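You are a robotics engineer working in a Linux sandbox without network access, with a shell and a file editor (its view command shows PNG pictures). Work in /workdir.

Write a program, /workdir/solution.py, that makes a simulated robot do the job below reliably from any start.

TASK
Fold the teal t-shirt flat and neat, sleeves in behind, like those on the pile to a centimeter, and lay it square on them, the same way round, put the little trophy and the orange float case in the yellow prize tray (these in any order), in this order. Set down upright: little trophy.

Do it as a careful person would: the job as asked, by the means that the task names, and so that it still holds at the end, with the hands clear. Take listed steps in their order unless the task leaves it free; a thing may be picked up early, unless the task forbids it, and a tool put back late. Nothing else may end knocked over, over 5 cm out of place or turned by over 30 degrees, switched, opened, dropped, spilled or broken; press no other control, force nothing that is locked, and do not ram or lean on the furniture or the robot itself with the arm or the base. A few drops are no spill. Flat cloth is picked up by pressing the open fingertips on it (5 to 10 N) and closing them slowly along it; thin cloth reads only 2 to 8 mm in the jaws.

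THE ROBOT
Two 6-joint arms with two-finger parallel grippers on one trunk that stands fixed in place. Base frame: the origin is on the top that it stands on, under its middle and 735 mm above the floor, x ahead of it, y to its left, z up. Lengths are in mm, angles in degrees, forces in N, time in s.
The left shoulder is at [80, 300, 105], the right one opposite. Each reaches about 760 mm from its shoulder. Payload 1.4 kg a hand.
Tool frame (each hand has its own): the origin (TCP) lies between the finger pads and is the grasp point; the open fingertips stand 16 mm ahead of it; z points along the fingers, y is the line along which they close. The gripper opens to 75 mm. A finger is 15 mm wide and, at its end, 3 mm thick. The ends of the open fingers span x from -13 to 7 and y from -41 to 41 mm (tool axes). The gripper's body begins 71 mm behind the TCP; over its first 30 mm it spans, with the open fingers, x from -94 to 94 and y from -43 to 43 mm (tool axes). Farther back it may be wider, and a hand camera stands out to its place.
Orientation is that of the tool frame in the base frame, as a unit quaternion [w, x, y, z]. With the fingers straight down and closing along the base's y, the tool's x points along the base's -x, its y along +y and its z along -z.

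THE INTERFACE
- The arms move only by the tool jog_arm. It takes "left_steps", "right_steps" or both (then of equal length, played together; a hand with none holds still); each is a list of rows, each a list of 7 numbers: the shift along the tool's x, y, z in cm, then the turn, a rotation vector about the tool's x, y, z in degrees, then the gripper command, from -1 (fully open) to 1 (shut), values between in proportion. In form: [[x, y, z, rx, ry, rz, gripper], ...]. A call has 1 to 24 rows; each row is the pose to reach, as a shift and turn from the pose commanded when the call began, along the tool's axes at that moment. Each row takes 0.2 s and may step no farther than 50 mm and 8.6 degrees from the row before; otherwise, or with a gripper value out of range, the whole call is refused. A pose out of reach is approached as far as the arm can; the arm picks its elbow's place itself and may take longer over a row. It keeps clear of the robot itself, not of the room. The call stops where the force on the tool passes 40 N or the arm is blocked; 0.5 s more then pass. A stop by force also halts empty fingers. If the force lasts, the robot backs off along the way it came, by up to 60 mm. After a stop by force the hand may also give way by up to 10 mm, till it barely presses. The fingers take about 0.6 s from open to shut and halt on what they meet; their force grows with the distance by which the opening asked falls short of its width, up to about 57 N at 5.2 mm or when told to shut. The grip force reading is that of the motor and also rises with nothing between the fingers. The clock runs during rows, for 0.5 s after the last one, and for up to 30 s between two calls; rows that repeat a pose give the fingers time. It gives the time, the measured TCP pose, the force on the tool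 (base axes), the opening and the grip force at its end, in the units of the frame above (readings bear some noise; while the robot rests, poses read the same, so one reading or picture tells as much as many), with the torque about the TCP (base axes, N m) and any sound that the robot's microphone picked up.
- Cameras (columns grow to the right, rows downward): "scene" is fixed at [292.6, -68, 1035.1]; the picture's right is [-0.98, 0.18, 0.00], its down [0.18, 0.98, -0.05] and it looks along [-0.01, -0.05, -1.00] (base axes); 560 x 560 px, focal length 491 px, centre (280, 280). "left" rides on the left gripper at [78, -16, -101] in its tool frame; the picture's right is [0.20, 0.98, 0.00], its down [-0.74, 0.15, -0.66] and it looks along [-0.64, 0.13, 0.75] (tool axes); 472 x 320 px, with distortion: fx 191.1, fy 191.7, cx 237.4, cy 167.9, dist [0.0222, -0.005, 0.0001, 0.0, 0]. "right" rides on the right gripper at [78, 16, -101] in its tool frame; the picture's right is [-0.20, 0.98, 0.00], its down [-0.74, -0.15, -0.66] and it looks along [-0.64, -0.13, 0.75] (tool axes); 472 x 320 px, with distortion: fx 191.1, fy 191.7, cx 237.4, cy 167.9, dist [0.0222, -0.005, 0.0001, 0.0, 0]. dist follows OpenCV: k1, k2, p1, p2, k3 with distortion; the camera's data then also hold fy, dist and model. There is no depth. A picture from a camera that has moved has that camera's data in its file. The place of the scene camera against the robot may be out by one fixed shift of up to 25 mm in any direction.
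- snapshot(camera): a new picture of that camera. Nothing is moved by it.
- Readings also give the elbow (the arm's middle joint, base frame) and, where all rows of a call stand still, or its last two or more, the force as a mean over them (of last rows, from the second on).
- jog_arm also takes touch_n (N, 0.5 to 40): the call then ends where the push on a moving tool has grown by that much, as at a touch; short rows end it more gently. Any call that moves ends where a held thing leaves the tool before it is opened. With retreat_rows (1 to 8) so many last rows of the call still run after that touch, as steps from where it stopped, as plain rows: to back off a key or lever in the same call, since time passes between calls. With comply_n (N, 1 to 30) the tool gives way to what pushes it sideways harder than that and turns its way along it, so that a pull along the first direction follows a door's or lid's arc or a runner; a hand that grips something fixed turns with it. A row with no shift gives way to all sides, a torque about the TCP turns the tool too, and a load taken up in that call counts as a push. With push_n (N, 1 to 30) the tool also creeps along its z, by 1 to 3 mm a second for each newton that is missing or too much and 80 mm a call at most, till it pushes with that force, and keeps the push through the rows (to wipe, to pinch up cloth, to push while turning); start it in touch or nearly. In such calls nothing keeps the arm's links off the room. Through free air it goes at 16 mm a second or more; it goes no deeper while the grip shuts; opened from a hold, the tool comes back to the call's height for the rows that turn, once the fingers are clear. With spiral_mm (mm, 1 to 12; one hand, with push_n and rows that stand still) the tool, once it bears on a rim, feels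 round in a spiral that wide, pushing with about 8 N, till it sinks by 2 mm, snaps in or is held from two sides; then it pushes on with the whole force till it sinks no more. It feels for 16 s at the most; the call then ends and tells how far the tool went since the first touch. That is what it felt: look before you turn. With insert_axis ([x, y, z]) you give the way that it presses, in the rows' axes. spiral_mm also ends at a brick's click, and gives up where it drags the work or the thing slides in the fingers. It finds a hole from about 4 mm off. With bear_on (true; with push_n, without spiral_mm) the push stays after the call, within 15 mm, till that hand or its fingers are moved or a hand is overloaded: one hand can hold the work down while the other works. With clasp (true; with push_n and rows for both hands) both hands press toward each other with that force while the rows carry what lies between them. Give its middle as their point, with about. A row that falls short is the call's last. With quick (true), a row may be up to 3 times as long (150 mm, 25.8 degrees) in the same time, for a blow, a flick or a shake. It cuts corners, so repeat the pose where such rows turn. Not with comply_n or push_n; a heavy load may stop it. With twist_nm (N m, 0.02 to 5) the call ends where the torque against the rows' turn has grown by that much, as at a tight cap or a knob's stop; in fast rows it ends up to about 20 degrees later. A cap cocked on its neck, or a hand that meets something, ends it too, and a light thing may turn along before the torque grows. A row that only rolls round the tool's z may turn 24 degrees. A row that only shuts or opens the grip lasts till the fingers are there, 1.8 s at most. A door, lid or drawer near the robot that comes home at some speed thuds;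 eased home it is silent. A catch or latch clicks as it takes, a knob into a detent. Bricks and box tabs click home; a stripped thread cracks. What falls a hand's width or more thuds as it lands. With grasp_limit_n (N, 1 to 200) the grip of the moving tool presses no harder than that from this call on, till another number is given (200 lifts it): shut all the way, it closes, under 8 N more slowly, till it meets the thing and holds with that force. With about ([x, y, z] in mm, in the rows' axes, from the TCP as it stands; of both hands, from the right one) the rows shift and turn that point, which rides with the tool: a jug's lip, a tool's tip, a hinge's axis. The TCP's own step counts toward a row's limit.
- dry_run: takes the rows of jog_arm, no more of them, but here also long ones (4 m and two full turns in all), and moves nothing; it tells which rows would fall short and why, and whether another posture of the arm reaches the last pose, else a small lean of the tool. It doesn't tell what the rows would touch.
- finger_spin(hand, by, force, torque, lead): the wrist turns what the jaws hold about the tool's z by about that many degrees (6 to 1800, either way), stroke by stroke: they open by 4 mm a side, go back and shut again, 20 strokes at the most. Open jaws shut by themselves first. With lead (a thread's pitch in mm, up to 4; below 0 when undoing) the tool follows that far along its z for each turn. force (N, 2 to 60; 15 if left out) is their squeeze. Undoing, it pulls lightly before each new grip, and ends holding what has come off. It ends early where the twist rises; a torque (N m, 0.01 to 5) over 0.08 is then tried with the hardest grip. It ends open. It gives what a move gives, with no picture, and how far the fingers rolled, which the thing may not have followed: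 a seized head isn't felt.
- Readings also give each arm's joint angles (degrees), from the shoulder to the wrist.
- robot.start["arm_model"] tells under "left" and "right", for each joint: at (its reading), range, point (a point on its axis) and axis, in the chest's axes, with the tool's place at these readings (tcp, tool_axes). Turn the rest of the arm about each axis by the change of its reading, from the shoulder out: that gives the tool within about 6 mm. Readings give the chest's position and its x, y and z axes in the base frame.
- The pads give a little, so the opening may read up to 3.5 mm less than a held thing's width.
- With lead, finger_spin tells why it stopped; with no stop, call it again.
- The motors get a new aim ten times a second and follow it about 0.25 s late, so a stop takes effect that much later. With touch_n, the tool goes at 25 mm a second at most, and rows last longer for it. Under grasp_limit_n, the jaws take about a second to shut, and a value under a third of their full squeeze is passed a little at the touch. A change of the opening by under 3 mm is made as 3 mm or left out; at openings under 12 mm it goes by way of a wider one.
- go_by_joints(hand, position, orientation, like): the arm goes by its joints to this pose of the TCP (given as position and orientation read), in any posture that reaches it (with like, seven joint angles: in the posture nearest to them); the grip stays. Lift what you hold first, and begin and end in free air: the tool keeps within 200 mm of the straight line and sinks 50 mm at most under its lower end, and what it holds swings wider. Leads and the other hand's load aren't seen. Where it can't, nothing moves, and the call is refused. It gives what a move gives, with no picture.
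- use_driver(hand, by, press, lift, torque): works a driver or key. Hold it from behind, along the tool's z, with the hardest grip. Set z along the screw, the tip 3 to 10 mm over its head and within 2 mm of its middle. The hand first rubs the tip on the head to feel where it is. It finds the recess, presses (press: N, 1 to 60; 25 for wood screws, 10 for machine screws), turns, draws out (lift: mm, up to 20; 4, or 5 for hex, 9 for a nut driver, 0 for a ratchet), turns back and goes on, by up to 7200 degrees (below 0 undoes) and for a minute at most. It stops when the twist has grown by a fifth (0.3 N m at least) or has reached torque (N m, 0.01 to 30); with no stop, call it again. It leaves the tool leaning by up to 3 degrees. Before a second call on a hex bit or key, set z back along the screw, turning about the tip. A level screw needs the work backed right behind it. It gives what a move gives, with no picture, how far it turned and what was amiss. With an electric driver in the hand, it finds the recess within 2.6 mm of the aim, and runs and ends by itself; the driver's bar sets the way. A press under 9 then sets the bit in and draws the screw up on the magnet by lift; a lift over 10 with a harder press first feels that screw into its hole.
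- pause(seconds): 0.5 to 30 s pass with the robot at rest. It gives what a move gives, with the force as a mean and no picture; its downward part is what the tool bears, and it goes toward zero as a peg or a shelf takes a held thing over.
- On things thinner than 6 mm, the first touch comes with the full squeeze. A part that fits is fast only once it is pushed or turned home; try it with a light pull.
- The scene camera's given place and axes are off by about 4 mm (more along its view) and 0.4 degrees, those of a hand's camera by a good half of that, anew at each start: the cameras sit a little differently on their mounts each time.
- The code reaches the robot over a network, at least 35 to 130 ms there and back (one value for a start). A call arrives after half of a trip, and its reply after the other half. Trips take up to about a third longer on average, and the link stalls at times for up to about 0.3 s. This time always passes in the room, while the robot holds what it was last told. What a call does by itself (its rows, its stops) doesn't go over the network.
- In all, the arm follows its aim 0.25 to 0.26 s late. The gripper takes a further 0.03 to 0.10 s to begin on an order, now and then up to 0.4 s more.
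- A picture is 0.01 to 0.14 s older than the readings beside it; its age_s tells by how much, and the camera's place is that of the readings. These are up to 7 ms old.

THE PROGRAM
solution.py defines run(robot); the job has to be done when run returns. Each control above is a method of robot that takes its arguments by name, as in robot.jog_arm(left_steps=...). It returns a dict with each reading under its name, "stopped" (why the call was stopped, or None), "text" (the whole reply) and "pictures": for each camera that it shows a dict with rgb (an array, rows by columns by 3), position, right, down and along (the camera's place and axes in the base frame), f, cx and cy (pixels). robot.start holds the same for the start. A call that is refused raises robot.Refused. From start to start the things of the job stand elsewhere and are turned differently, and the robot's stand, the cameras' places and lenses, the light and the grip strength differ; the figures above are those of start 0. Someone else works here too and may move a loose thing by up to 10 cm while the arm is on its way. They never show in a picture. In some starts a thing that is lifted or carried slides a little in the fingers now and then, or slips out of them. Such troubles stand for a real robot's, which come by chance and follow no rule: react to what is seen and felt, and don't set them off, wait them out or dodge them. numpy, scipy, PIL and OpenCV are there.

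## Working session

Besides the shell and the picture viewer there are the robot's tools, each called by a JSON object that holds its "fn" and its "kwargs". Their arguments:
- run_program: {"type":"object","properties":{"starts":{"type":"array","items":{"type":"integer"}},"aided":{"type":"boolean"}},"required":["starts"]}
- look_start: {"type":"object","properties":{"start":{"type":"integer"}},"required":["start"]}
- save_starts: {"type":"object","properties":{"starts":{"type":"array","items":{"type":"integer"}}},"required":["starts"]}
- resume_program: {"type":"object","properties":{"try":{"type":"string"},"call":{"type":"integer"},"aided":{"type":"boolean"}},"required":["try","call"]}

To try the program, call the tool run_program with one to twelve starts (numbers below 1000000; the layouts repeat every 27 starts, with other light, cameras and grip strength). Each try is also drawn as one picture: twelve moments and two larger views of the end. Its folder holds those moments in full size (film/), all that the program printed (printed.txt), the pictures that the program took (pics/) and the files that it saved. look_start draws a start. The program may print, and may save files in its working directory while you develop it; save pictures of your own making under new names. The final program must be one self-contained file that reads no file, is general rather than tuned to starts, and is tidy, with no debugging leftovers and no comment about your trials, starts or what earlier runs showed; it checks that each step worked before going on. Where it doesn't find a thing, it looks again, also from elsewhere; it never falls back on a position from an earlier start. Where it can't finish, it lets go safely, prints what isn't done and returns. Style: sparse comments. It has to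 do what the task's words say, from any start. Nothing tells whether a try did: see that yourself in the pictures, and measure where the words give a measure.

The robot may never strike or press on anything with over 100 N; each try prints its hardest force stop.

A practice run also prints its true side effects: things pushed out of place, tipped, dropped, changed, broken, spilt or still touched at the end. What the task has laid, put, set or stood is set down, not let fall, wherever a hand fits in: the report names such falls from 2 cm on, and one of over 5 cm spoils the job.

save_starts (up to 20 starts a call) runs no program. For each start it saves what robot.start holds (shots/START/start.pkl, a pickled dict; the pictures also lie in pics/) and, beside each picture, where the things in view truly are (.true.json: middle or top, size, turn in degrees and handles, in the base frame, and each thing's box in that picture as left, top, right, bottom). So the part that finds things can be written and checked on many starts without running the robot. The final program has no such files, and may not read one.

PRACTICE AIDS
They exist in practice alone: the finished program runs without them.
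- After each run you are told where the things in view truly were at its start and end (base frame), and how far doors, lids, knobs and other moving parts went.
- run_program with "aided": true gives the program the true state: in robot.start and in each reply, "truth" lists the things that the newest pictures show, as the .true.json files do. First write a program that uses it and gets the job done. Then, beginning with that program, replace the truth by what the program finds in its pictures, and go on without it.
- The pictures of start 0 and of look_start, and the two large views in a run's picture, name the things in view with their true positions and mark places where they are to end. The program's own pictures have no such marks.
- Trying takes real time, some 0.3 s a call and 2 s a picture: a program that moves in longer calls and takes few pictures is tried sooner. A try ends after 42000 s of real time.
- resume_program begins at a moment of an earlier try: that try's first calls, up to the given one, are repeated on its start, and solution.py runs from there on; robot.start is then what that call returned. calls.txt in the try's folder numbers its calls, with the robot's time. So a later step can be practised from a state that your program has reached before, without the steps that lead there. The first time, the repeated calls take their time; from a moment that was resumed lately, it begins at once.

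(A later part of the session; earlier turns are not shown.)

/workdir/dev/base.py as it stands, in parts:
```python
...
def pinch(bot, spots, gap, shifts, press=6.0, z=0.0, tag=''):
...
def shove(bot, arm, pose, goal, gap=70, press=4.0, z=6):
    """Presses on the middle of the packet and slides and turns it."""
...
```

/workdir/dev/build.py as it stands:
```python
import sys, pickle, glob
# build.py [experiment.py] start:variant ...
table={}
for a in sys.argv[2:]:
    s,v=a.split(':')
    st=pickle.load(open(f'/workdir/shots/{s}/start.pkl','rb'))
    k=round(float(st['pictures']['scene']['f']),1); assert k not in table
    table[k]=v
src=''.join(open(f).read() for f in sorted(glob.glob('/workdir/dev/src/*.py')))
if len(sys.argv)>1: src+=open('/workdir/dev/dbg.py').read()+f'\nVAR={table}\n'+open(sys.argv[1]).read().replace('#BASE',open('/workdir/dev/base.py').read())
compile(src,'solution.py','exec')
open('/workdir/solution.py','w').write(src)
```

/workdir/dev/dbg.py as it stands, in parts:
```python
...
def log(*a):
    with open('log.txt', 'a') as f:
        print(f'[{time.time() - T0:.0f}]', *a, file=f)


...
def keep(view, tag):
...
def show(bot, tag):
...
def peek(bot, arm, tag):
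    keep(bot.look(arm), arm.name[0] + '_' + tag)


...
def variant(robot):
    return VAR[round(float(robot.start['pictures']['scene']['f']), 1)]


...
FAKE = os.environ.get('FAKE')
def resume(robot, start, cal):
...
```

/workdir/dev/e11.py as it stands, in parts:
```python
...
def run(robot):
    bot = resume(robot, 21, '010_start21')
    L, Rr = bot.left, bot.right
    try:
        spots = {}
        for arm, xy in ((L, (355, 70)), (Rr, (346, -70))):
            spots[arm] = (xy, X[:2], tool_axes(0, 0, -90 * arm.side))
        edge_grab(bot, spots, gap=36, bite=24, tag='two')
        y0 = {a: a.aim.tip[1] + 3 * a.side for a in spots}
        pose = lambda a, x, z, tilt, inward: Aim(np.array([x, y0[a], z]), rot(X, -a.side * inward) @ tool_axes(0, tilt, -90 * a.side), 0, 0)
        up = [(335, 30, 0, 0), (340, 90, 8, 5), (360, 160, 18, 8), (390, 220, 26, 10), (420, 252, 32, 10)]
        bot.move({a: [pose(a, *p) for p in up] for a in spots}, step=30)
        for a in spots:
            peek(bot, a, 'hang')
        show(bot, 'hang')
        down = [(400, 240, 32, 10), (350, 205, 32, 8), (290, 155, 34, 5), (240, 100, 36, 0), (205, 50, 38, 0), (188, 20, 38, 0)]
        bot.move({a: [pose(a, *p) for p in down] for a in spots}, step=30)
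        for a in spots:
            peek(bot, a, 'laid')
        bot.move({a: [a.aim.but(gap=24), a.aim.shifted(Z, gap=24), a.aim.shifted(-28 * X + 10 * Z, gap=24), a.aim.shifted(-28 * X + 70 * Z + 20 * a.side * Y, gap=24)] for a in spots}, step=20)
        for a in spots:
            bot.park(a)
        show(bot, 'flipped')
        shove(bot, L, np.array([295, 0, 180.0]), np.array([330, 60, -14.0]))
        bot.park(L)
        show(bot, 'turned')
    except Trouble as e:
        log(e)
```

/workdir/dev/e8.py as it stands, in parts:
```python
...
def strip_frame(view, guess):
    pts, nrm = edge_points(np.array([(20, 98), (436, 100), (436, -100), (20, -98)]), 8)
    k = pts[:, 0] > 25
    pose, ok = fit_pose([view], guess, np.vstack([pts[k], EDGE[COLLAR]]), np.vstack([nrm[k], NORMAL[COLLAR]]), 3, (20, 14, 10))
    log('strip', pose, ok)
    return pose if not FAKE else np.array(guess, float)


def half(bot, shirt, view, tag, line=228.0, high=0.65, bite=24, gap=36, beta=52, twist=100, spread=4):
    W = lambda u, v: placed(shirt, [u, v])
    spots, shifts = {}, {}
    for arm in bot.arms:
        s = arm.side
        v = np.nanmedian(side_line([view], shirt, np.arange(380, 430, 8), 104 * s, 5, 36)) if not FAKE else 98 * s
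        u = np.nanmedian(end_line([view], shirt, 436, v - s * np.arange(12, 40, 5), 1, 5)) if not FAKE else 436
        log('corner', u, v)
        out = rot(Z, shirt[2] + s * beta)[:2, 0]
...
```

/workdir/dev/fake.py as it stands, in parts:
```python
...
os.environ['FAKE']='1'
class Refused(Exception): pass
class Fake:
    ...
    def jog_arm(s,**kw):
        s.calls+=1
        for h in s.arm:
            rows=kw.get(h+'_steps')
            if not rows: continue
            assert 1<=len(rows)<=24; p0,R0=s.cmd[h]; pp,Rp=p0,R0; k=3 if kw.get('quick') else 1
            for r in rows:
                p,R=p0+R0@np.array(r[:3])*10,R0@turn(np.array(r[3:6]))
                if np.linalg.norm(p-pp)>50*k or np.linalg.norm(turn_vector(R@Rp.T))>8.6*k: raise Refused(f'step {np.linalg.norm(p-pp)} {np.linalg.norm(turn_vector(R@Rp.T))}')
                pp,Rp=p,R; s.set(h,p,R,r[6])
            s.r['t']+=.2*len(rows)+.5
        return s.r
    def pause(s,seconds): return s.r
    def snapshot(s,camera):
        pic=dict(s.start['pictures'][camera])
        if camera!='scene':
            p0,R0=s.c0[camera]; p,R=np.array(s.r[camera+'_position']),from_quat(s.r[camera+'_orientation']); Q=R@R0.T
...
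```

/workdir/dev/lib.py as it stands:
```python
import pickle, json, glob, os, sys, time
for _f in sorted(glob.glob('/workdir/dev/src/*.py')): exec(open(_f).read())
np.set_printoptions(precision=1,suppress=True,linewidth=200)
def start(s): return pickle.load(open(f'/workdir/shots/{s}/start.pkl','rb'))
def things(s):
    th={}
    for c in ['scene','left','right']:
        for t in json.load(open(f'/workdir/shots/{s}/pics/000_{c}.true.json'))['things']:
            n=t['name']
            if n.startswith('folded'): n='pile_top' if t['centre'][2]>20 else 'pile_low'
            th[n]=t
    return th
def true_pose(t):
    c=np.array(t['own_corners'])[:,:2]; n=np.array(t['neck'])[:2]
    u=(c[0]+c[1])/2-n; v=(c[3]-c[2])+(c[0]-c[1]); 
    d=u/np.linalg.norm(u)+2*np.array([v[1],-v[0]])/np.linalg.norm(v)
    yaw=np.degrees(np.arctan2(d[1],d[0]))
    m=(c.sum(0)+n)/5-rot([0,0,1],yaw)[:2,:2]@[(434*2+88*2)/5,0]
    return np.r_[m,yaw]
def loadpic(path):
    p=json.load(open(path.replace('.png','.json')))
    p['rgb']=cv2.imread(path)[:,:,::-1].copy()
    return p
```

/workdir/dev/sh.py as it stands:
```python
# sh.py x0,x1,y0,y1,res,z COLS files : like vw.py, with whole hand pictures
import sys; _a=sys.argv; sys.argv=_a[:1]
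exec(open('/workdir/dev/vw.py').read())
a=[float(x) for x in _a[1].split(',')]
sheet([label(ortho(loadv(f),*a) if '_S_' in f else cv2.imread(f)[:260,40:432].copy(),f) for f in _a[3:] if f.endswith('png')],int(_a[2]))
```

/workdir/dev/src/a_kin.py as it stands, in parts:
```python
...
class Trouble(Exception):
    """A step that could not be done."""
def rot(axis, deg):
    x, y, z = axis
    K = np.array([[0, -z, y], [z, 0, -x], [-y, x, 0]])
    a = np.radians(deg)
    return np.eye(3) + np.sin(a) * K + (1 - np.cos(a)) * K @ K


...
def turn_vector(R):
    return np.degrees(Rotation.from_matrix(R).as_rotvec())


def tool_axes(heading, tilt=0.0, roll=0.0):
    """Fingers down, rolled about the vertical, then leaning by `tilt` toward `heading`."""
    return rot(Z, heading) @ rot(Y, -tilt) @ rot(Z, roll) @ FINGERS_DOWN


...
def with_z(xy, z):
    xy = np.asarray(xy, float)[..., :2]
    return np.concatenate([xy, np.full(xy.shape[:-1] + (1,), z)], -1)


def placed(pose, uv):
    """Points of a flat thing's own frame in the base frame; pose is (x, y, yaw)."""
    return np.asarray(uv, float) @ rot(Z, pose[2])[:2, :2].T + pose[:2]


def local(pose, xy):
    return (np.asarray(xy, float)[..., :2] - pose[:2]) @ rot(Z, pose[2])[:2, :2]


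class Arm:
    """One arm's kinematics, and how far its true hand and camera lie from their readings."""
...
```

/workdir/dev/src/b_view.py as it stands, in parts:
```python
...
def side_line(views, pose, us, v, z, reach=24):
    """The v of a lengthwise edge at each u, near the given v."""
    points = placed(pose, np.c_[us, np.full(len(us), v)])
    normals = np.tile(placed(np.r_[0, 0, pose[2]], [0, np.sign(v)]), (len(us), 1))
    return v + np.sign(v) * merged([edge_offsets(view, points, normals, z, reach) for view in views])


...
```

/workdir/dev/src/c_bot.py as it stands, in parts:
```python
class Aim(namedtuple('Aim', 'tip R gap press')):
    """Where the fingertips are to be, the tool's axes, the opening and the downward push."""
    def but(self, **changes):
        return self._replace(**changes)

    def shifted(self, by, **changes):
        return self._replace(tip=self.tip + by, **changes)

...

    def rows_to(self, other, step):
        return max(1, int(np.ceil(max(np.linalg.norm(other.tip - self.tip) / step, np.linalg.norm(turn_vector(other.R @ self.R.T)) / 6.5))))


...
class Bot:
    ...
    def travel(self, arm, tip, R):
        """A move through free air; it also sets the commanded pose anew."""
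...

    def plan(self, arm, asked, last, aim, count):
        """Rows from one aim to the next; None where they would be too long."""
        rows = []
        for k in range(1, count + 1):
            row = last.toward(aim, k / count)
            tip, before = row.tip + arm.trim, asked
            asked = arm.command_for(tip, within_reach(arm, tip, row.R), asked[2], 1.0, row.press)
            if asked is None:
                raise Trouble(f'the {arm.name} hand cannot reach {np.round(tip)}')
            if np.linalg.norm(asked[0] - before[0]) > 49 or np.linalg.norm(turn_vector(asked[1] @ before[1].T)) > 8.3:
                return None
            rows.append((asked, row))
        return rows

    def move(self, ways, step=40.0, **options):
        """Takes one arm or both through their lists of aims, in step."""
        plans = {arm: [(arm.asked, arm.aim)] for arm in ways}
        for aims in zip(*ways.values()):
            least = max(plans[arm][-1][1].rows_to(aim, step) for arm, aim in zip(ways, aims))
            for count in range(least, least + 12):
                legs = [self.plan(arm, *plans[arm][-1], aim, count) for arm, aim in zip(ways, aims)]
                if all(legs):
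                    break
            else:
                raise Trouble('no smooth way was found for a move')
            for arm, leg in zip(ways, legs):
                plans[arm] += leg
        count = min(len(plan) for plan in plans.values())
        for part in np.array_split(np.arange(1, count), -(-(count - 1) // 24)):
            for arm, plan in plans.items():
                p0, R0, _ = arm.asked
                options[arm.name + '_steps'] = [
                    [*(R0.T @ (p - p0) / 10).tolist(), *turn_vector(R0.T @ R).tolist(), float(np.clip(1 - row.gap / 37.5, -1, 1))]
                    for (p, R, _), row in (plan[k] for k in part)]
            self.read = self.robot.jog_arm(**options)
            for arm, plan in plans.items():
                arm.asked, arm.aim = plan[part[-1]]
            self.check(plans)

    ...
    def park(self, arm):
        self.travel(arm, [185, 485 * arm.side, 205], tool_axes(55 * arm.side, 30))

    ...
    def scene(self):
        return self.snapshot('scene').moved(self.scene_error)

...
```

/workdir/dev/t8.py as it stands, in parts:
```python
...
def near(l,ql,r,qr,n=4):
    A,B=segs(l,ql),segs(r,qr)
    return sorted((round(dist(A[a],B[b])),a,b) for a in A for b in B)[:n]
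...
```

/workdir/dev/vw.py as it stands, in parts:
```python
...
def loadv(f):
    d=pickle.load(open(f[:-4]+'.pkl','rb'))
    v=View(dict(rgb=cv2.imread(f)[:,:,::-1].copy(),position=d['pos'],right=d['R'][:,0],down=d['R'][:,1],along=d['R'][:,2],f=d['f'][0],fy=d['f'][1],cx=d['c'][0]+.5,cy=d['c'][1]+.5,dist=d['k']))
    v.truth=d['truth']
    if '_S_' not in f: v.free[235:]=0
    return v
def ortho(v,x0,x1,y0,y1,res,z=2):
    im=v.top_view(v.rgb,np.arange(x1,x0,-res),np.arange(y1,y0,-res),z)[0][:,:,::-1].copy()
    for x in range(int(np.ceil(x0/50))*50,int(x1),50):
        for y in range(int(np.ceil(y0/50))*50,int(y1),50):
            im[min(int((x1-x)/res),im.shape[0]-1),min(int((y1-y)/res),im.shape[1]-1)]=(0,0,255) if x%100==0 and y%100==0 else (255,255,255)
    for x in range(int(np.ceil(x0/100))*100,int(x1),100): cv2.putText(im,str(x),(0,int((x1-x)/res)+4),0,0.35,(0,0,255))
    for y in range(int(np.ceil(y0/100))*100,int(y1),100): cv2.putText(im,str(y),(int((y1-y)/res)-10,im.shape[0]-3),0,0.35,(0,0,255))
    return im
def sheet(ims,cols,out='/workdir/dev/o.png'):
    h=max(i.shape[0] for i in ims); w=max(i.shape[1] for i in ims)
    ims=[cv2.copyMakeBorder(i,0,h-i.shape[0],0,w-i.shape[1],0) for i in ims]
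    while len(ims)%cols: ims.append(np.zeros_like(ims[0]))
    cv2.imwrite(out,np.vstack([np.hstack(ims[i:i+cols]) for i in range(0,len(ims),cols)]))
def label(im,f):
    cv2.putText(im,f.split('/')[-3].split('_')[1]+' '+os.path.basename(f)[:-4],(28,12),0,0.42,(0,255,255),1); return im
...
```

{"fn": "resume_program", "kwargs": {"try": "013_start21", "call": 128, "aided": true}}

```text
start 21: the program ran to its end; ended at 145 s after 6 calls; force stops 0; side effects: none; picture: runs/016_start21/film.png
truly, at the start (base frame, mm): teal t-shirt middle [356.0, 40.0, 2.0], its own corners (two of the hem, then the upper outer ends) [[587.0, 207.0, 2.0], [587.0, -126.0, 2.0], [241.0, -212.0, 3.0], [241.0, 292.0, 3.0]], the middle of its top edge [153.0, 40.0, 2.0], 100% lying open; little trophy middle [449.0, -319.0, 26.0], turned 80.0 degrees; derby tray top [274.0, -295.0, 4.0], turned 70.0 degrees; orange float case middle [452.0, -225.0, 11.0], turned 92.0 degrees; folded teal t-shirt middle [431.0, 411.0, 31.0], turned 106.0 degrees; folded teal t-shirt middle [433.0, 402.0, 10.0], turned 103.0 degrees; yellow prize tray middle [274.0, -295.0, 14.0], turned 70.0 degrees; spoon case middle [392.0, 607.0, 8.0], turned 82.0 degrees; jig case middle [482.0, 610.0, 8.0], turned 96.0 degrees; flat box left side middle [399.0, 691.0, 2.0], turned to 0.0 degrees (shut 90.0, open 0.0); flat box left front ear middle [495.0, 691.0, 2.0], turned to -0.0 degrees (shut 90.0, open 0.0)
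truly, at the end (base frame, mm): teal t-shirt middle [253.0, 3.0, 11.0], its own corners (two of the hem, then the upper outer ends) [[161.0, 52.0, 7.0], [155.0, -79.0, 15.0], [230.0, 37.0, 12.0], [241.0, -43.0, 14.0]], the middle of its top edge [136.0, 12.0, 2.0], 32% lying open; little trophy middle [449.0, -319.0, 26.0], turned 80.0 degrees; orange float case middle [452.0, -225.0, 11.0], turned 92.0 degrees; yellow prize tray middle [274.0, -295.0, 14.0], turned 70.0 degrees; folded teal t-shirt middle [431.0, 411.0, 31.0], turned 106.0 degrees; folded teal t-shirt middle [433.0, 402.0, 10.0], turned 103.0 degrees
truly, parts that move: flat box left side turns from 90 (shut) to 0 (open) degrees: 0 at the start, 0 to 0 on the way, 0 at the end; flat box left front ear turns from 90 (shut) to 0 (open) degrees: -0 at the start, -0 to -0 on the way, -0 at the end; flat box left lid wing turns from 90 (shut) to 0 (open) degrees: 0 at the start, 0 to 0 on the way, 0 at the end; flat box left back ear turns from 90 (shut) to 0 (open) degrees: 0 at the start, 0 to 0 on the way, 0 at the end; flat box lid turns from 90 (shut) to 0 (open) degrees: -0 at the start, -0 to -0 on the way, -0 at the end; flat box lid flap turns from 90 (shut) to 0 (open) degrees: 0 at the start, 0 to 0 on the way, 0 at the end
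```

```bash
cd /workdir; cut -c1-420 runs/016_start21/log.txt | tail -7; cat dev/t8.py | head -30
```

```text
[2]  t=138.0 l aim=[185. 485. 205.] d=[-0.2  1.5 -1.2] dr=[ 0.4  0.3 -0.2] F=[ 0.3  0.2 -1. ] gap=24.5 gf=0.1 
[4]  t=138.8 r aim=[ 185. -485.  205.] d=[-0.1 -1.3 -1.7] dr=[-0.   0.3  0.2] F=[ 0.3  0.  -1.7] gap=24.1 gf=0.1 
[6]  t=140.7 l aim=[349.  70.  85.] d=[ 0.1 -3.3  0.3] dr=[-0.7 -0.6  0.2] F=[-0.5  1.  -0.1] gap=24.5 gf=0.0 
[11]  t=145.3 r aim=[340. -70.  85.] d=[-26.9 -74.3  21.4] dr=[  2.2  -6.8 -24.9] F=[-4.  -4.1 -1.5] gap=30.2 gf=0.0 
[11] ['right hand out of reach, approached as far as the arm can: row 20 (row 20: the arm would meet the other arm; short by 20.0 mm and 6.0 degrees)']
[11] a move was cut short: out of reach
exec(open('/workdir/dev/lib.py').read())
def segs(arm,q):
    p,R,pts,ax=arm.forward(q)
    P=[pts[1],pts[2],pts[3],pts[4],pts[5],p+R@[-44,0,-85],p+R@[0,0,-85],p+R@[0,0,16]]
    S=dict(zip(['upper','fore','l4','l5','l6','body','fing'],zip(P,P[1:]))); S['cam']=(p+R@[0,0,-101],p+R@[78,-16*arm.side,-101])
    return S
def dist(a,b):
    t=np.linspace(0,1,25)[:,None]; A=a[0]+t*(a[1]-a[0]); B=b[0]+t*(b[1]-b[0])
    return np.linalg.norm(A[:,None]-B,axis=2).min()
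def near(l,ql,r,qr,n=4):
    A,B=segs(l,ql),segs(r,qr)
    return sorted((round(dist(A[a],B[b])),a,b) for a in A for b in B)[:n]
if __name__=='__main__':
  for s in (5,21,1):
    L=[json.loads(l) for l in open(f'/workdir/runs/008_start{s}/joints.txt')]
    l,r=Arm(start(s),'left'),Arm(start(s),'right')
    q={x[0]:np.array(x[2]) for x in L}
    print(s,q,near(l,q['left'],r,q['right'],6))
  s=5; l,r=Arm(start(s),'left'),Arm(start(s),'right')
  for xs in (190,):
   for tilt in (0,15,25,35,45):
    for roll in (0,45,70):
      out=[]
      for t in (0.6,0.8,1):
        c=0.7*np.cos(np.pi*t)+0.3*(1-2*t)
        S=np.array([xs,-45+99+140*c,10+110*np.sin(np.pi*t)]); H=np.array([514,-45+99+55*c,10+45*np.sin(np.pi*t)])
        a=l.command_for(S,tool_axes(bearing(S[:2]-l.base),tilt*t,roll)); b=r.command_for(H,tool_axes(bearing(H[:2]-r.base),36))
        out.append(near(l,a[2],r,b[2],1) if a and b else None)
      print(xs,tilt,roll,out)
```

```bash
cd /workdir; python3 - <<'E'
s=open('dev/fake.py').read()
s=s.replace("class Refused(Exception): pass","""_t=open('/workdir/dev/t8.py').read(); exec(_t[_t.index('def segs'):_t.index("if __name__")])
class Refused(Exception): pass""")
s=s.replace("""            s.r['t']+=.2*len(rows)+.5
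        return s.r""","""            s.r['t']+=.2*len(rows)+.5
        s.clash(); return s.r
    def clash(s):
        q={h:np.array(s.r[h+'_joint angles'])[Arm.JOINTS] for h in s.arm}
        n=near(s.arm['left'],q['left'],s.arm['right'],q['right'],1)[0]
        if n[0]<112: print('FAKE near',s.calls,n,np.round(s.cmd['left'][0]),np.round(s.cmd['right'][0]))""")
open('dev/fake.py','w').write(s)
s=open('dev/e11.py').read()
s=s.replace("tool_axes(0, 0, -90 * arm.side))\n","rot(X, -arm.side * 24) @ tool_axes(0, 0, -90 * arm.side))\n")
s=s.replace("rot(X, -a.side * inward) @ tool_axes(0, tilt, -90 * a.side)","rot(Y, -tilt) @ rot(X, -a.side * 24) @ tool_axes(0, 0, -90 * a.side)")
s=s.replace("(355, 70)","(355, 74)").replace("(346, -70)","(346, -74)")
s=s.replace("(360, 160, 18, 8), (390, 220, 26, 10), (420, 252, 32, 10)","(360, 160, 14, 8), (390, 220, 20, 10), (420, 252, 24, 10)").replace("(400, 240, 32, 10), (350, 205, 32, 8), (290, 155, 34, 5), (240, 100, 36, 0), (205, 50, 38, 0), (188, 20, 38, 0)","(400, 240, 24, 10), (350, 205, 26, 8), (290, 155, 28, 5), (240, 100, 30, 0), (205, 50, 32, 0), (188, 20, 32, 0)")
open('dev/e11.py','w').write(s)
E
python3 dev/build.py dev/e11.py && python3 dev/fake.py 21; python3 dev/build.py dev/e8.py 21:21 && python3 dev/fake.py 21 | grep near;  python3 dev/build.py dev/e11.py
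```

```text
[0] gaps [3, 3]
[1] shove floor -1.365264188959868 roll -204.29754352103166
21 calls 21 t 51
```

{"fn": "resume_program", "kwargs": {"try": "013_start21", "call": 128, "aided": true}}

```text
start 21: the program ran to its end; ended at 183 s after 34 calls; force stops 0; side effects: none; picture: runs/017_start21/film.png
truly, at the start (base frame, mm): teal t-shirt middle [356.0, 40.0, 2.0], its own corners (two of the hem, then the upper outer ends) [[587.0, 207.0, 2.0], [587.0, -126.0, 2.0], [241.0, -212.0, 3.0], [241.0, 292.0, 3.0]], the middle of its top edge [153.0, 40.0, 2.0], 100% lying open; little trophy middle [449.0, -319.0, 26.0], turned 80.0 degrees; derby tray top [274.0, -295.0, 4.0], turned 70.0 degrees; orange float case middle [452.0, -225.0, 11.0], turned 92.0 degrees; folded teal t-shirt middle [431.0, 411.0, 31.0], turned 106.0 degrees; folded teal t-shirt middle [433.0, 402.0, 10.0], turned 103.0 degrees; yellow prize tray middle [274.0, -295.0, 14.0], turned 70.0 degrees; spoon case middle [392.0, 607.0, 8.0], turned 82.0 degrees; jig case middle [482.0, 610.0, 8.0], turned 96.0 degrees; flat box left side middle [399.0, 691.0, 2.0], turned to 0.0 degrees (shut 90.0, open 0.0); flat box left front ear middle [495.0, 691.0, 2.0], turned to -0.0 degrees (shut 90.0, open 0.0)
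truly, at the end (base frame, mm): teal t-shirt middle [359.0, 67.0, 11.0], its own corners (two of the hem, then the upper outer ends) [[338.0, -104.0, 2.0], [267.0, 178.0, 12.0], [328.0, 41.0, 16.0], [328.0, 71.0, 5.0]], the middle of its top edge [225.0, 70.0, 2.0], 39% lying open; little trophy middle [449.0, -319.0, 26.0], turned 80.0 degrees; derby tray top [274.0, -295.0, 4.0], turned 70.0 degrees; orange float case middle [452.0, -225.0, 11.0], turned 92.0 degrees; yellow prize tray middle [274.0, -295.0, 14.0], turned 70.0 degrees; folded teal t-shirt middle [431.0, 411.0, 31.0], turned 106.0 degrees; folded teal t-shirt middle [433.0, 402.0, 10.0], turned 103.0 degrees
truly, parts that move: flat box left side turns from 90 (shut) to 0 (open) degrees: 0 at the start, 0 to 0 on the way, 0 at the end; flat box left front ear turns from 90 (shut) to 0 (open) degrees: -0 at the start, -0 to -0 on the way, -0 at the end; flat box left lid wing turns from 90 (shut) to 0 (open) degrees: 0 at the start, 0 to 0 on the way, 0 at the end; flat box left back ear turns from 90 (shut) to 0 (open) degrees: 0 at the start, 0 to 0 on the way, 0 at the end; flat box lid turns from 90 (shut) to 0 (open) degrees: -0 at the start, -0 to -0 on the way, -0 at the end; flat box lid flap turns from 90 (shut) to 0 (open) degrees: 0 at the start, 0 to 0 on the way, 0 at the end
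```

```bash
cd /workdir; rm dev/o.png; python3 dev/sh.py 160,500,-190,230,1.07,15 3 $(ls runs/017_start21/v/*.png | grep -v "down\|shoved\|S_hang"); grep -hv " t=\|pic \|cal " runs/017_start21/log.txt | cut -c1-230
```

```text
[65] gaps [6.8, 6.8]
[104] hang {'centre': [420.0, 2.0, 156.0], 'top_z': 262.0, 'own_corners': [[422.0, 114.0, 62.0], [401.0, -90.0, 63.0], [421.0, 32.0, 121.0], [420.0, -35.0, 122.0]], 'lies_open': 0.1, 'neck': [443.0, 1.0, 28.0]}
[183] flipped {'centre': [263.0, 2.0, 11.0], 'top_z': 39.0, 'own_corners': [[317.0, 160.0, 3.0], [332.0, -108.0, 12.0], [293.0, 22.0, 21.0], [292.0, -7.0, 5.0]], 'lies_open': 0.4, 'neck': [404.0, -7.0, 2.0]}
[196] shove floor 7.1814495361281026 roll -204.29754352103166
[389] turned {'centre': [359.0, 67.0, 11.0], 'top_z': 41.0, 'own_corners': [[338.0, -104.0, 2.0], [267.0, 178.0, 12.0], [328.0, 41.0, 16.0], [328.0, 71.0, 5.0]], 'lies_open': 0.39, 'neck': [225.0, 70.0, 2.0]}
```

View /workdir/dev/o.png

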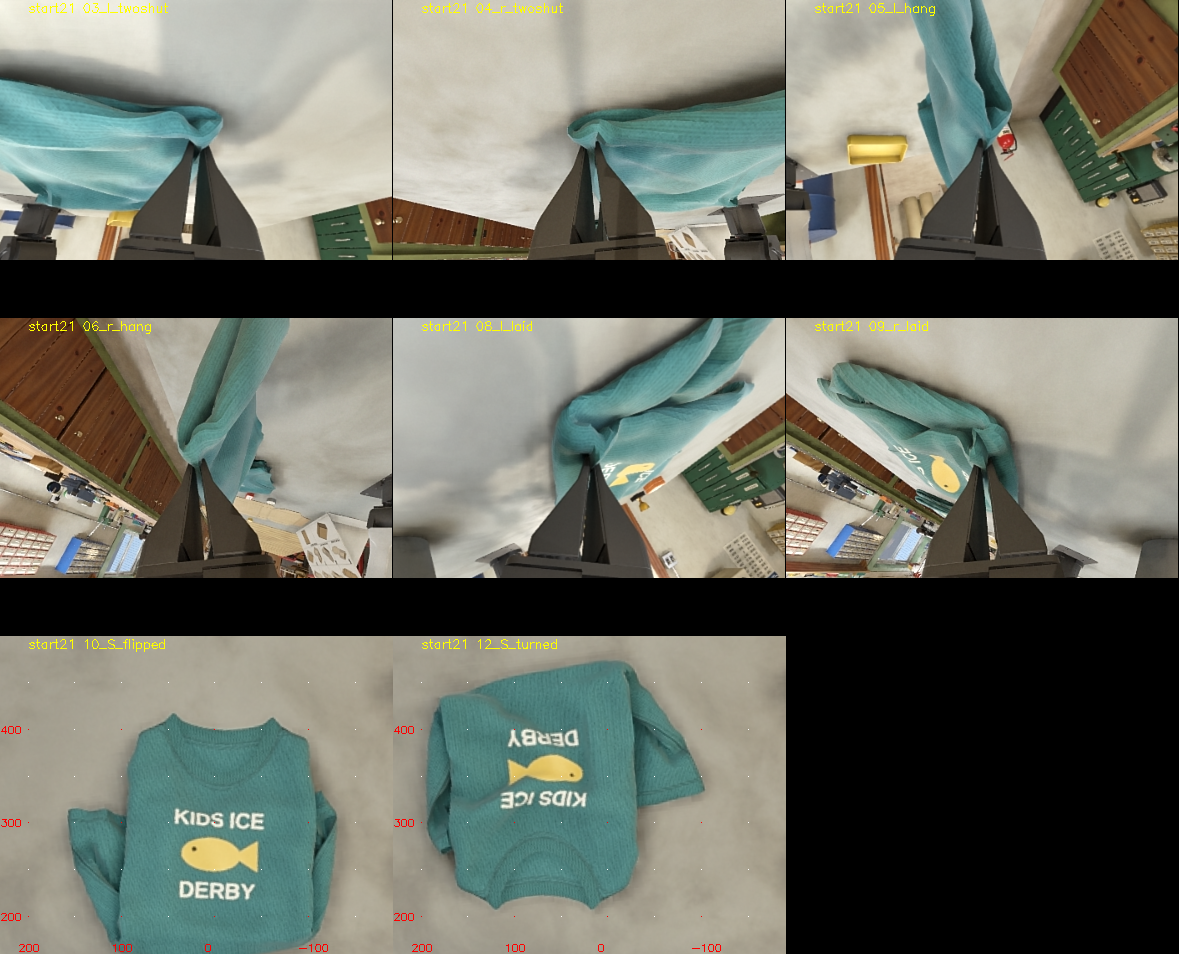

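```bash
cd /workdir
sed -n '96,116p' runs/013_start21/calls.txt | tr '\n' ';'
python3 - <<'E'
s=open('dev/e8.py').read()
open('dev/base.py','a').write('\n\n'+s[len('#BASE\n'):s.index('def half(')])
E
cat > dev/e12.py <<'E'
#BASE
def half(bot, shirt, view, tag, line=226.0, high=0.85, bite=27, gap=38, beta=48, spread=7, sweep=22):
    W = lambda u, v: placed(shirt, [u, v])
    spots, shifts = {}, {}
    for arm in bot.arms:
        s = arm.side
        v = np.nanmedian(side_line([view], shirt, np.arange(14, 40, 4), 92 * s, 5, 30)) if not FAKE else 92 * s
        log('corner', v)
        out = rot(Z, shirt[2] + s * (180 - beta))[:2, 0]
        xy = W(9, v) - out * (bite + 2 - gap / 2)
        spots[arm] = (xy, tool_axes(shirt[2] - s * (90 + beta), 25))
        shifts[arm] = -out * gap / 2
    held = pinch(bot, spots, gap, shifts, z=2, tag=tag)
    if not held:
        raise Trouble('no pinch')
    start = {a: a.aim.but(press=0) for a in held}

    def at(a, t):
        u, v = local(shirt, start[a].tip)
        c = 0.7 * np.cos(np.pi * t) + 0.3 * (1 - 2 * t)
        p = with_z(W(line + (u - line) * c, v + a.side * spread * min(1, 4 * t)), start[a].tip[2] + 2 + 12 * t + high * (line - u) * np.sin(np.pi * t))
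        return Aim(p, tool_axes(shirt[2] - a.side * (90 + beta - 2 * beta * t), 25), 0, 0)
    bot.move({a: [at(a, k / 18) for k in range(10)] for a in held}, step=45)
    show(bot, tag + 'top')
    peek(bot, bot.left, tag + 'top')
    bot.move({a: [at(a, k / 18) for k in range(10, 19)] for a in held}, step=45)
    for a in held:
        peek(bot, a, tag + 'over')
    d = {a: rot(Z, shirt[2] + a.side * beta)[:, 0] * sweep for a in held}
    bot.move({a: [a.aim.shifted(Z, gap=22), a.aim.shifted(2 * Z, gap=22), a.aim.shifted(d[a] + 6 * Z, gap=22), a.aim.shifted(d[a] + 60 * Z - 10 * X, gap=22)] for a in held}, step=30)
    for a in held:
        bot.park(a)
    show(bot, tag)


def run(robot):
    bot = resume(robot, 21, '010_start21')
    try:
        view = keep(bot.scene(), 'S_strip')
        shirt = strip_frame(view, [125, 0, 0])
        half(bot, shirt, view, 'half')
        shove(bot, bot.left, np.r_[placed(shirt, [345, 0]), 180.0], np.array([400, 90, -10.0]))
        bot.park(bot.left)
        show(bot, 'turned')
    except Trouble as e:
        log(e)
E
python3 dev/build.py dev/e12.py && python3 dev/fake.py 21
```

```text
96 99.0 s go_by_joints;97 99.1 s snapshot;98 100.2 s pause;99 100.9 s go_by_joints;100 101.7 s go_by_joints;101 101.7 s snapshot;102 104.0 s go_by_joints;103 105.9 s go_by_joints;104 107.2 s jog_arm;105 107.9 s jog_arm;106 108.9 s jog_arm;107 110.5 s jog_arm;108 111.7 s jog_arm;109 113.7 s go_by_joints;110 115.6 s go_by_joints;111 115.6 s snapshot;112 117.7 s go_by_joints;113 119.3 s go_by_joints;114 120.6 s jog_arm;115 121.4 s jog_arm;116 122.5 s jog_arm;[0] strip [119.3 -33.8  -0.1] 0.08609271523178808
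[0] corner 92
[0] corner -92
[0] floors [-1.1 -1.1]
[0] gaps [3, 3]
[1] shove floor -3.9124266264511416 roll -194.4988451011724
21 calls 21 t 46
```

{"fn": "resume_program", "kwargs": {"try": "013_start21", "call": 111, "aided": true}}

```text
start 21: the program ran to its end; ended at 159 s after 32 calls; force stops 0; side effects: none; picture: runs/018_start21/film.png
truly, at the start (base frame, mm): teal t-shirt middle [356.0, 40.0, 2.0], its own corners (two of the hem, then the upper outer ends) [[587.0, 207.0, 2.0], [587.0, -126.0, 2.0], [241.0, -212.0, 3.0], [241.0, 292.0, 3.0]], the middle of its top edge [153.0, 40.0, 2.0], 100% lying open; little trophy middle [449.0, -319.0, 26.0], turned 80.0 degrees; derby tray top [274.0, -295.0, 4.0], turned 70.0 degrees; orange float case middle [452.0, -225.0, 11.0], turned 92.0 degrees; folded teal t-shirt middle [431.0, 411.0, 31.0], turned 106.0 degrees; folded teal t-shirt middle [433.0, 402.0, 10.0], turned 103.0 degrees; yellow prize tray middle [274.0, -295.0, 14.0], turned 70.0 degrees; spoon case middle [392.0, 607.0, 8.0], turned 82.0 degrees; jig case middle [482.0, 610.0, 8.0], turned 96.0 degrees; flat box left side middle [399.0, 691.0, 2.0], turned to 0.0 degrees (shut 90.0, open 0.0); flat box left front ear middle [495.0, 691.0, 2.0], turned to -0.0 degrees (shut 90.0, open 0.0)
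truly, at the end (base frame, mm): teal t-shirt middle [425.0, 99.0, 14.0], its own corners (two of the hem, then the upper outer ends) [[357.0, 15.0, 8.0], [324.0, 84.0, 9.0], [370.0, 139.0, 18.0], [526.0, 55.0, 15.0]], the middle of its top edge [334.0, 40.0, 8.0], 30% lying open; little trophy middle [449.0, -319.0, 26.0], turned 80.0 degrees; derby tray top [274.0, -295.0, 4.0], turned 70.0 degrees; orange float case middle [452.0, -225.0, 11.0], turned 92.0 degrees; yellow prize tray middle [274.0, -295.0, 14.0], turned 70.0 degrees; folded teal t-shirt middle [431.0, 411.0, 31.0], turned 106.0 degrees; folded teal t-shirt middle [433.0, 402.0, 10.0], turned 103.0 degrees
truly, parts that move: flat box left side turns from 90 (shut) to 0 (open) degrees: 0 at the start, 0 to 0 on the way, 0 at the end; flat box left front ear turns from 90 (shut) to 0 (open) degrees: -0 at the start, -0 to -0 on the way, -0 at the end; flat box left lid wing turns from 90 (shut) to 0 (open) degrees: 0 at the start, 0 to 0 on the way, 0 at the end; flat box left back ear turns from 90 (shut) to 0 (open) degrees: 0 at the start, 0 to 0 on the way, 0 at the end; flat box lid turns from 90 (shut) to 0 (open) degrees: -0 at the start, -0 to -0 on the way, -0 at the end; flat box lid flap turns from 90 (shut) to 0 (open) degrees: 0 at the start, 0 to 0 on the way, 0 at the end; flat box back wall turns from 90 (shut) to 0 (open) degrees: -0 at the start, -0 to -0 on the way, -0 at the end
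```

```bash
cd /workdir; rm dev/o.png; python3 dev/sh.py 270,610,-170,250,1.07,15 3 $(ls runs/018_start21/v/*.png | grep -v "S_strip"); grep -hv " t=\|pic \|cal " runs/018_start21/log.txt | cut -c1-230
```

```text
[73] strip [124.5   2.4  -0.7] 0.6423841059602649
[73] corner 92.52599380921542
[73] corner -87.32834005518718
[97] floors [5.5 8.6]
[122] gaps [2.2, 1.8]
[154] halftop {'centre': [392.0, 6.0, 52.0], 'top_z': 198.0, 'own_corners': [[554.0, 37.0, 12.0], [548.0, -48.0, 13.0], [386.0, -89.0, 57.0], [386.0, 98.0, 24.0]], 'lies_open': 0.33, 'neck': [328.0, 15.0, 174.0]}
[215] half {'centre': [451.0, 5.0, 15.0], 'top_z': 48.0, 'own_corners': [[556.0, 37.0, 8.0], [544.0, -40.0, 11.0], [476.0, -57.0, 17.0], [392.0, 98.0, 15.0]], 'lies_open': 0.3, 'neck': [564.0, 9.0, 8.0]}
[225] shove floor 6.4991492314769275 roll -194.6778959859658
[415] turned {'centre': [425.0, 99.0, 14.0], 'top_z': 48.0, 'own_corners': [[357.0, 15.0, 8.0], [324.0, 84.0, 9.0], [370.0, 139.0, 18.0], [526.0, 55.0, 15.0]], 'lies_open': 0.3, 'neck': [334.0, 40.0, 8.0]}
```

View /workdir/dev/o.png

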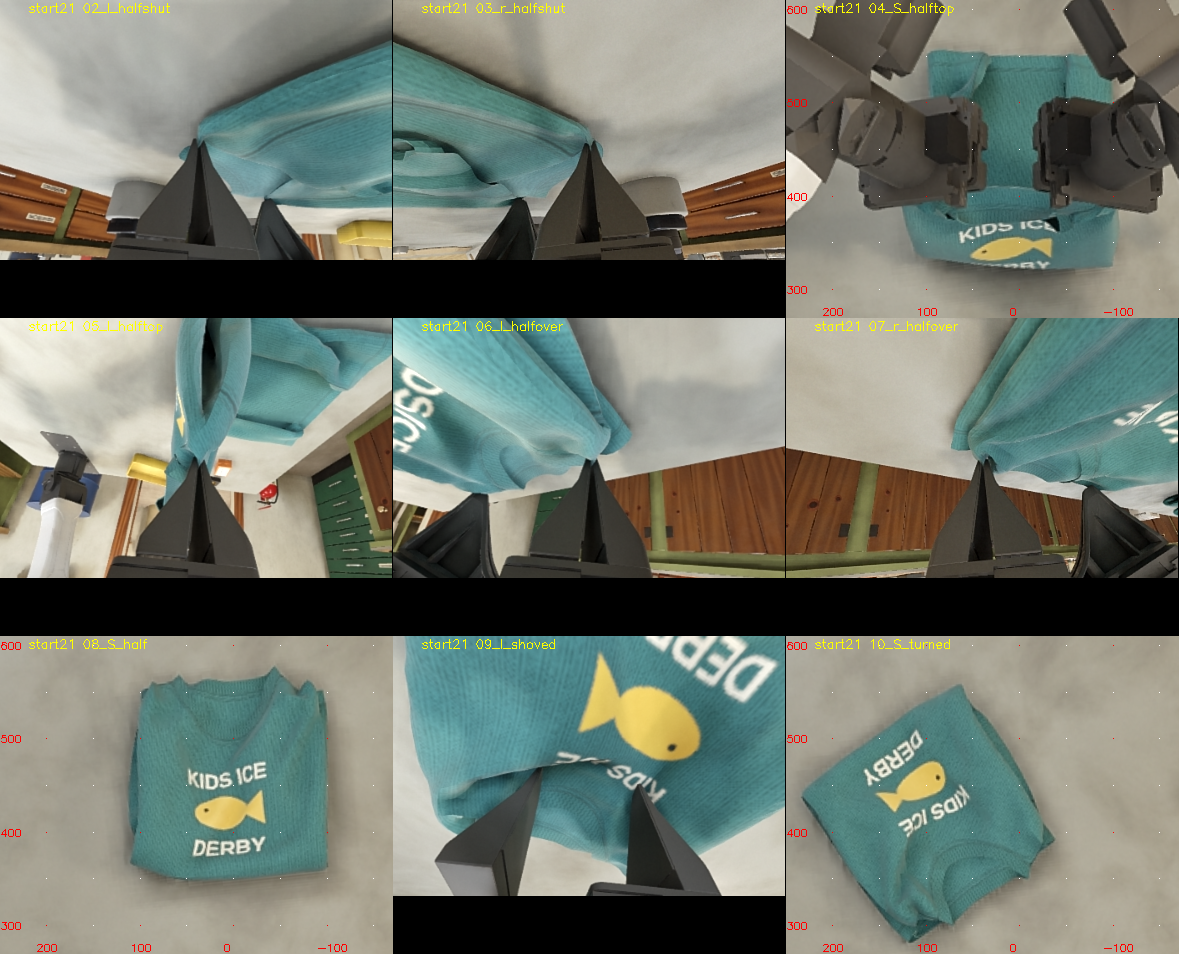

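```bash
cd /workdir
python3 - <<'E'
s=open('dev/src/c_bot.py').read()
s=s.replace("def plan(self, arm, asked, last, aim, count):","def plan(self, arm, asked, last, aim, count, pace):")
s=s.replace("> 49 or np.linalg.norm(turn_vector(asked[1] @ before[1].T)) > 8.3:","> 49 * pace or np.linalg.norm(turn_vector(asked[1] @ before[1].T)) > 8.3 * pace:")
s=s.replace("""        plans = {arm: [(arm.asked, arm.aim)] for arm in ways}
""","""        plans = {arm: [(arm.asked, arm.aim)] for arm in ways}
        pace = 3 if options.get('quick') else 1
""")
s=s.replace("rows_to(aim, step) for","rows_to(aim, step * pace, 7.5 * pace) for").replace("aim, count) for arm, aim in zip(ways, aims)]","aim, count, pace) for arm, aim in zip(ways, aims)]")
s=s.replace("def rows_to(self, other, step):","def rows_to(self, other, step, angle):").replace("/ 6.5))))","/ angle))))")
open('dev/src/c_bot.py','w').write(s)
s=open('dev/e12.py').read()
a=s.index("    bot.move({a: [at(a, k / 18) for k in range(10)]"); b=s.index("    for a in held:\n        peek(bot, a, tag + 'over')")
s=s[:a]+"    bot.move({a: [at(a, k / n) for k in range(n + 1)] for a in held}, step=48, **(dict(quick=True) if quick else {}))\n"+s[b:]
s=s.replace("sweep=22):","sweep=22, n=14, quick=False):")
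s=s.replace("half(bot, shirt, view, 'half')\n","half(bot, shirt, view, 'half', **eval(variant(robot)))\n")
a=s.index("        shove("); b=s.index("    except Trouble")
s=s[:a]+"        bot.travel(bot.right, [330, -200, 70], tool_axes(45, 38))\n        peek(bot, bot.right, 'side')\n        bot.travel(bot.left, [330, 200, 70], tool_axes(-45, 38))\n        peek(bot, bot.left, 'side')\n"+s[b:]
open('dev/e12.py','w').write(s)
b=open('dev/build.py').read()
b=b.replace("a.split(':')","a.split(':',1)")
open('dev/build.py','w').write(b)
E
python3 dev/build.py dev/e12.py "21:dict(high=0.7,n=5,quick=True)" && python3 dev/fake.py 21
```

```text
[0] strip [119.3 -33.8  -0.1] 0.08609271523178808
[0] corner 92
[0] corner -92
[0] floors [-1.1 -1.1]
[0] gaps [3, 3]
21 calls 14 t 24
```

{"fn": "resume_program", "kwargs": {"try": "013_start21", "call": 111, "aided": true}}

```text
start 21: the program ran to its end; ended at 138 s after 23 calls; force stops 0; side effects: none; picture: runs/019_start21/film.png
truly, at the start (base frame, mm): teal t-shirt middle [356.0, 40.0, 2.0], its own corners (two of the hem, then the upper outer ends) [[587.0, 207.0, 2.0], [587.0, -126.0, 2.0], [241.0, -212.0, 3.0], [241.0, 292.0, 3.0]], the middle of its top edge [153.0, 40.0, 2.0], 100% lying open; little trophy middle [449.0, -319.0, 26.0], turned 80.0 degrees; derby tray top [274.0, -295.0, 4.0], turned 70.0 degrees; orange float case middle [452.0, -225.0, 11.0], turned 92.0 degrees; folded teal t-shirt middle [431.0, 411.0, 31.0], turned 106.0 degrees; folded teal t-shirt middle [433.0, 402.0, 10.0], turned 103.0 degrees; yellow prize tray middle [274.0, -295.0, 14.0], turned 70.0 degrees; spoon case middle [392.0, 607.0, 8.0], turned 82.0 degrees; jig case middle [482.0, 610.0,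 8.0], turned 96.0 degrees; flat box left side middle [399.0, 691.0, 2.0], turned to 0.0 degrees (shut 90.0, open 0.0); flat box left front ear middle [495.0, 691.0, 2.0], turned to -0.0 degrees (shut 90.0, open 0.0)
truly, at the end (base frame, mm): teal t-shirt middle [454.0, 2.0, 14.0], its own corners (two of the hem, then the upper outer ends) [[560.0, 41.0, 7.0], [549.0, -51.0, 8.0], [478.0, 5.0, 5.0], [460.0, 32.0, 5.0]], the middle of its top edge [562.0, 6.0, 8.0], 29% lying open; little trophy middle [449.0, -319.0, 26.0], turned 80.0 degrees; derby tray top [274.0, -295.0, 4.0], turned 70.0 degrees; orange float case middle [452.0, -225.0, 11.0], turned 92.0 degrees; yellow prize tray middle [274.0, -295.0, 14.0], turned 70.0 degrees; folded teal t-shirt middle [431.0, 411.0, 31.0], turned 106.0 degrees; folded teal t-shirt middle [433.0, 402.0, 10.0], turned 103.0 degrees; sinker tin middle [302.0, 605.0, 8.0], turned 90.0 degrees
truly, parts that move: flat box left side turns from 90 (shut) to 0 (open) degrees: 0 at the start, 0 to 0 on the way, 0 at the end; flat box left front ear turns from 90 (shut) to 0 (open) degrees: -0 at the start, -0 to -0 on the way, -0 at the end; flat box left lid wing turns from 90 (shut) to 0 (open) degrees: 0 at the start, 0 to 0 on the way, 0 at the end; flat box left back ear turns from 90 (shut) to 0 (open) degrees: 0 at the start, 0 to 0 on the way, 0 at the end; flat box lid turns from 90 (shut) to 0 (open) degrees: -0 at the start, -0 to -0 on the way, -0 at the end; flat box lid flap turns from 90 (shut) to 0 (open) degrees: 0 at the start, 0 to 0 on the way, 0 at the end; flat box back wall turns from 90 (shut) to 0 (open) degrees: -0 at the start, -0 to -0 on the way, -0 at the end
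```

```bash
cd /workdir; python3 dev/build.py dev/e12.py "21:dict(high=0.25,n=12)" && python3 dev/fake.py 21 | tail -2; ls runs | tail -2
```

```text
[0] gaps [3, 3]
21 calls 15 t 33
018_start21
019_start21
```

{"fn": "resume_program", "kwargs": {"try": "013_start21", "call": 111, "aided": true}}

```text
start 21: the program ran to its end; ended at 143 s after 24 calls; force stops 0; side effects: none; picture: runs/020_start21/film.png
truly, at the start (base frame, mm): teal t-shirt middle [356.0, 40.0, 2.0], its own corners (two of the hem, then the upper outer ends) [[587.0, 207.0, 2.0], [587.0, -126.0, 2.0], [241.0, -212.0, 3.0], [241.0, 292.0, 3.0]], the middle of its top edge [153.0, 40.0, 2.0], 100% lying open; little trophy middle [449.0, -319.0, 26.0], turned 80.0 degrees; derby tray top [274.0, -295.0, 4.0], turned 70.0 degrees; orange float case middle [452.0, -225.0, 11.0], turned 92.0 degrees; folded teal t-shirt middle [431.0, 411.0, 31.0], turned 106.0 degrees; folded teal t-shirt middle [433.0, 402.0, 10.0], turned 103.0 degrees; yellow prize tray middle [274.0, -295.0, 14.0], turned 70.0 degrees; spoon case middle [392.0, 607.0, 8.0], turned 82.0 degrees; jig case middle [482.0, 610.0, 8.0], turned 96.0 degrees; flat box left side middle [399.0, 691.0, 2.0], turned to 0.0 degrees (shut 90.0, open 0.0); flat box left front ear middle [495.0, 691.0, 2.0], turned to -0.0 degrees (shut 90.0, open 0.0)
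truly, at the end (base frame, mm): teal t-shirt middle [464.0, 3.0, 12.0], its own corners (two of the hem, then the upper outer ends) [[581.0, 41.0, 12.0], [578.0, -45.0, 12.0], [480.0, 41.0, 11.0], [452.0, -29.0, 5.0]], the middle of its top edge [562.0, 9.0, 6.0], 30% lying open; little trophy middle [449.0, -319.0, 26.0], turned 80.0 degrees; derby tray top [274.0, -295.0, 4.0], turned 70.0 degrees; orange float case middle [452.0, -225.0, 11.0], turned 92.0 degrees; yellow prize tray middle [274.0, -295.0, 14.0], turned 70.0 degrees; folded teal t-shirt middle [431.0, 411.0, 31.0], turned 106.0 degrees; folded teal t-shirt middle [433.0, 402.0, 10.0], turned 103.0 degrees; sinker tin middle [302.0, 605.0, 8.0], turned 90.0 degrees
truly, parts that move: flat box left side turns from 90 (shut) to 0 (open) degrees: 0 at the start, 0 to 0 on the way, 0 at the end; flat box left front ear turns from 90 (shut) to 0 (open) degrees: -0 at the start, -0 to -0 on the way, -0 at the end; flat box left lid wing turns from 90 (shut) to 0 (open) degrees: 0 at the start, 0 to 0 on the way, 0 at the end; flat box left back ear turns from 90 (shut) to 0 (open) degrees: 0 at the start, 0 to 0 on the way, 0 at the end; flat box lid turns from 90 (shut) to 0 (open) degrees: -0 at the start, -0 to -0 on the way, -0 at the end; flat box lid flap turns from 90 (shut) to 0 (open) degrees: 0 at the start, 0 to 0 on the way, 0 at the end; flat box back wall turns from 90 (shut) to 0 (open) degrees: -0 at the start, -0 to -0 on the way, -0 at the end
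```

```bash
cd /workdir; python3 - <<'E'
exec(open('dev/vw.py').read())
ims=[]
for r in ('019','020'):
  for f in sorted(glob.glob(f'runs/{r}_start21/v/*.png')):
    if f.endswith('S_half.png'): ims.append(label(ortho(loadv(f),320,610,-150,150,0.85,20),f))
    elif 'side' in f: ims.append(label(cv2.resize(cv2.imread(f)[50:220,120:355],None,fx=2,fy=2,interpolation=cv2.INTER_CUBIC)[::-1,::-1].copy(),f))
sheet(ims,3)
E
grep -h "half {" runs/019_start21/log.txt runs/020_start21/log.txt | cut -c1-230
```

```text
[146] half {'centre': [454.0, 2.0, 14.0], 'top_z': 50.0, 'own_corners': [[560.0, 41.0, 7.0], [549.0, -51.0, 8.0], [478.0, 5.0, 5.0], [460.0, 32.0, 5.0]], 'lies_open': 0.29, 'neck': [562.0, 6.0, 8.0]}
[223] half {'centre': [464.0, 3.0, 12.0], 'top_z': 38.0, 'own_corners': [[581.0, 41.0, 12.0], [578.0, -45.0, 12.0], [480.0, 41.0, 11.0], [452.0, -29.0, 5.0]], 'lies_open': 0.3, 'neck': [562.0, 9.0, 6.0]}
```

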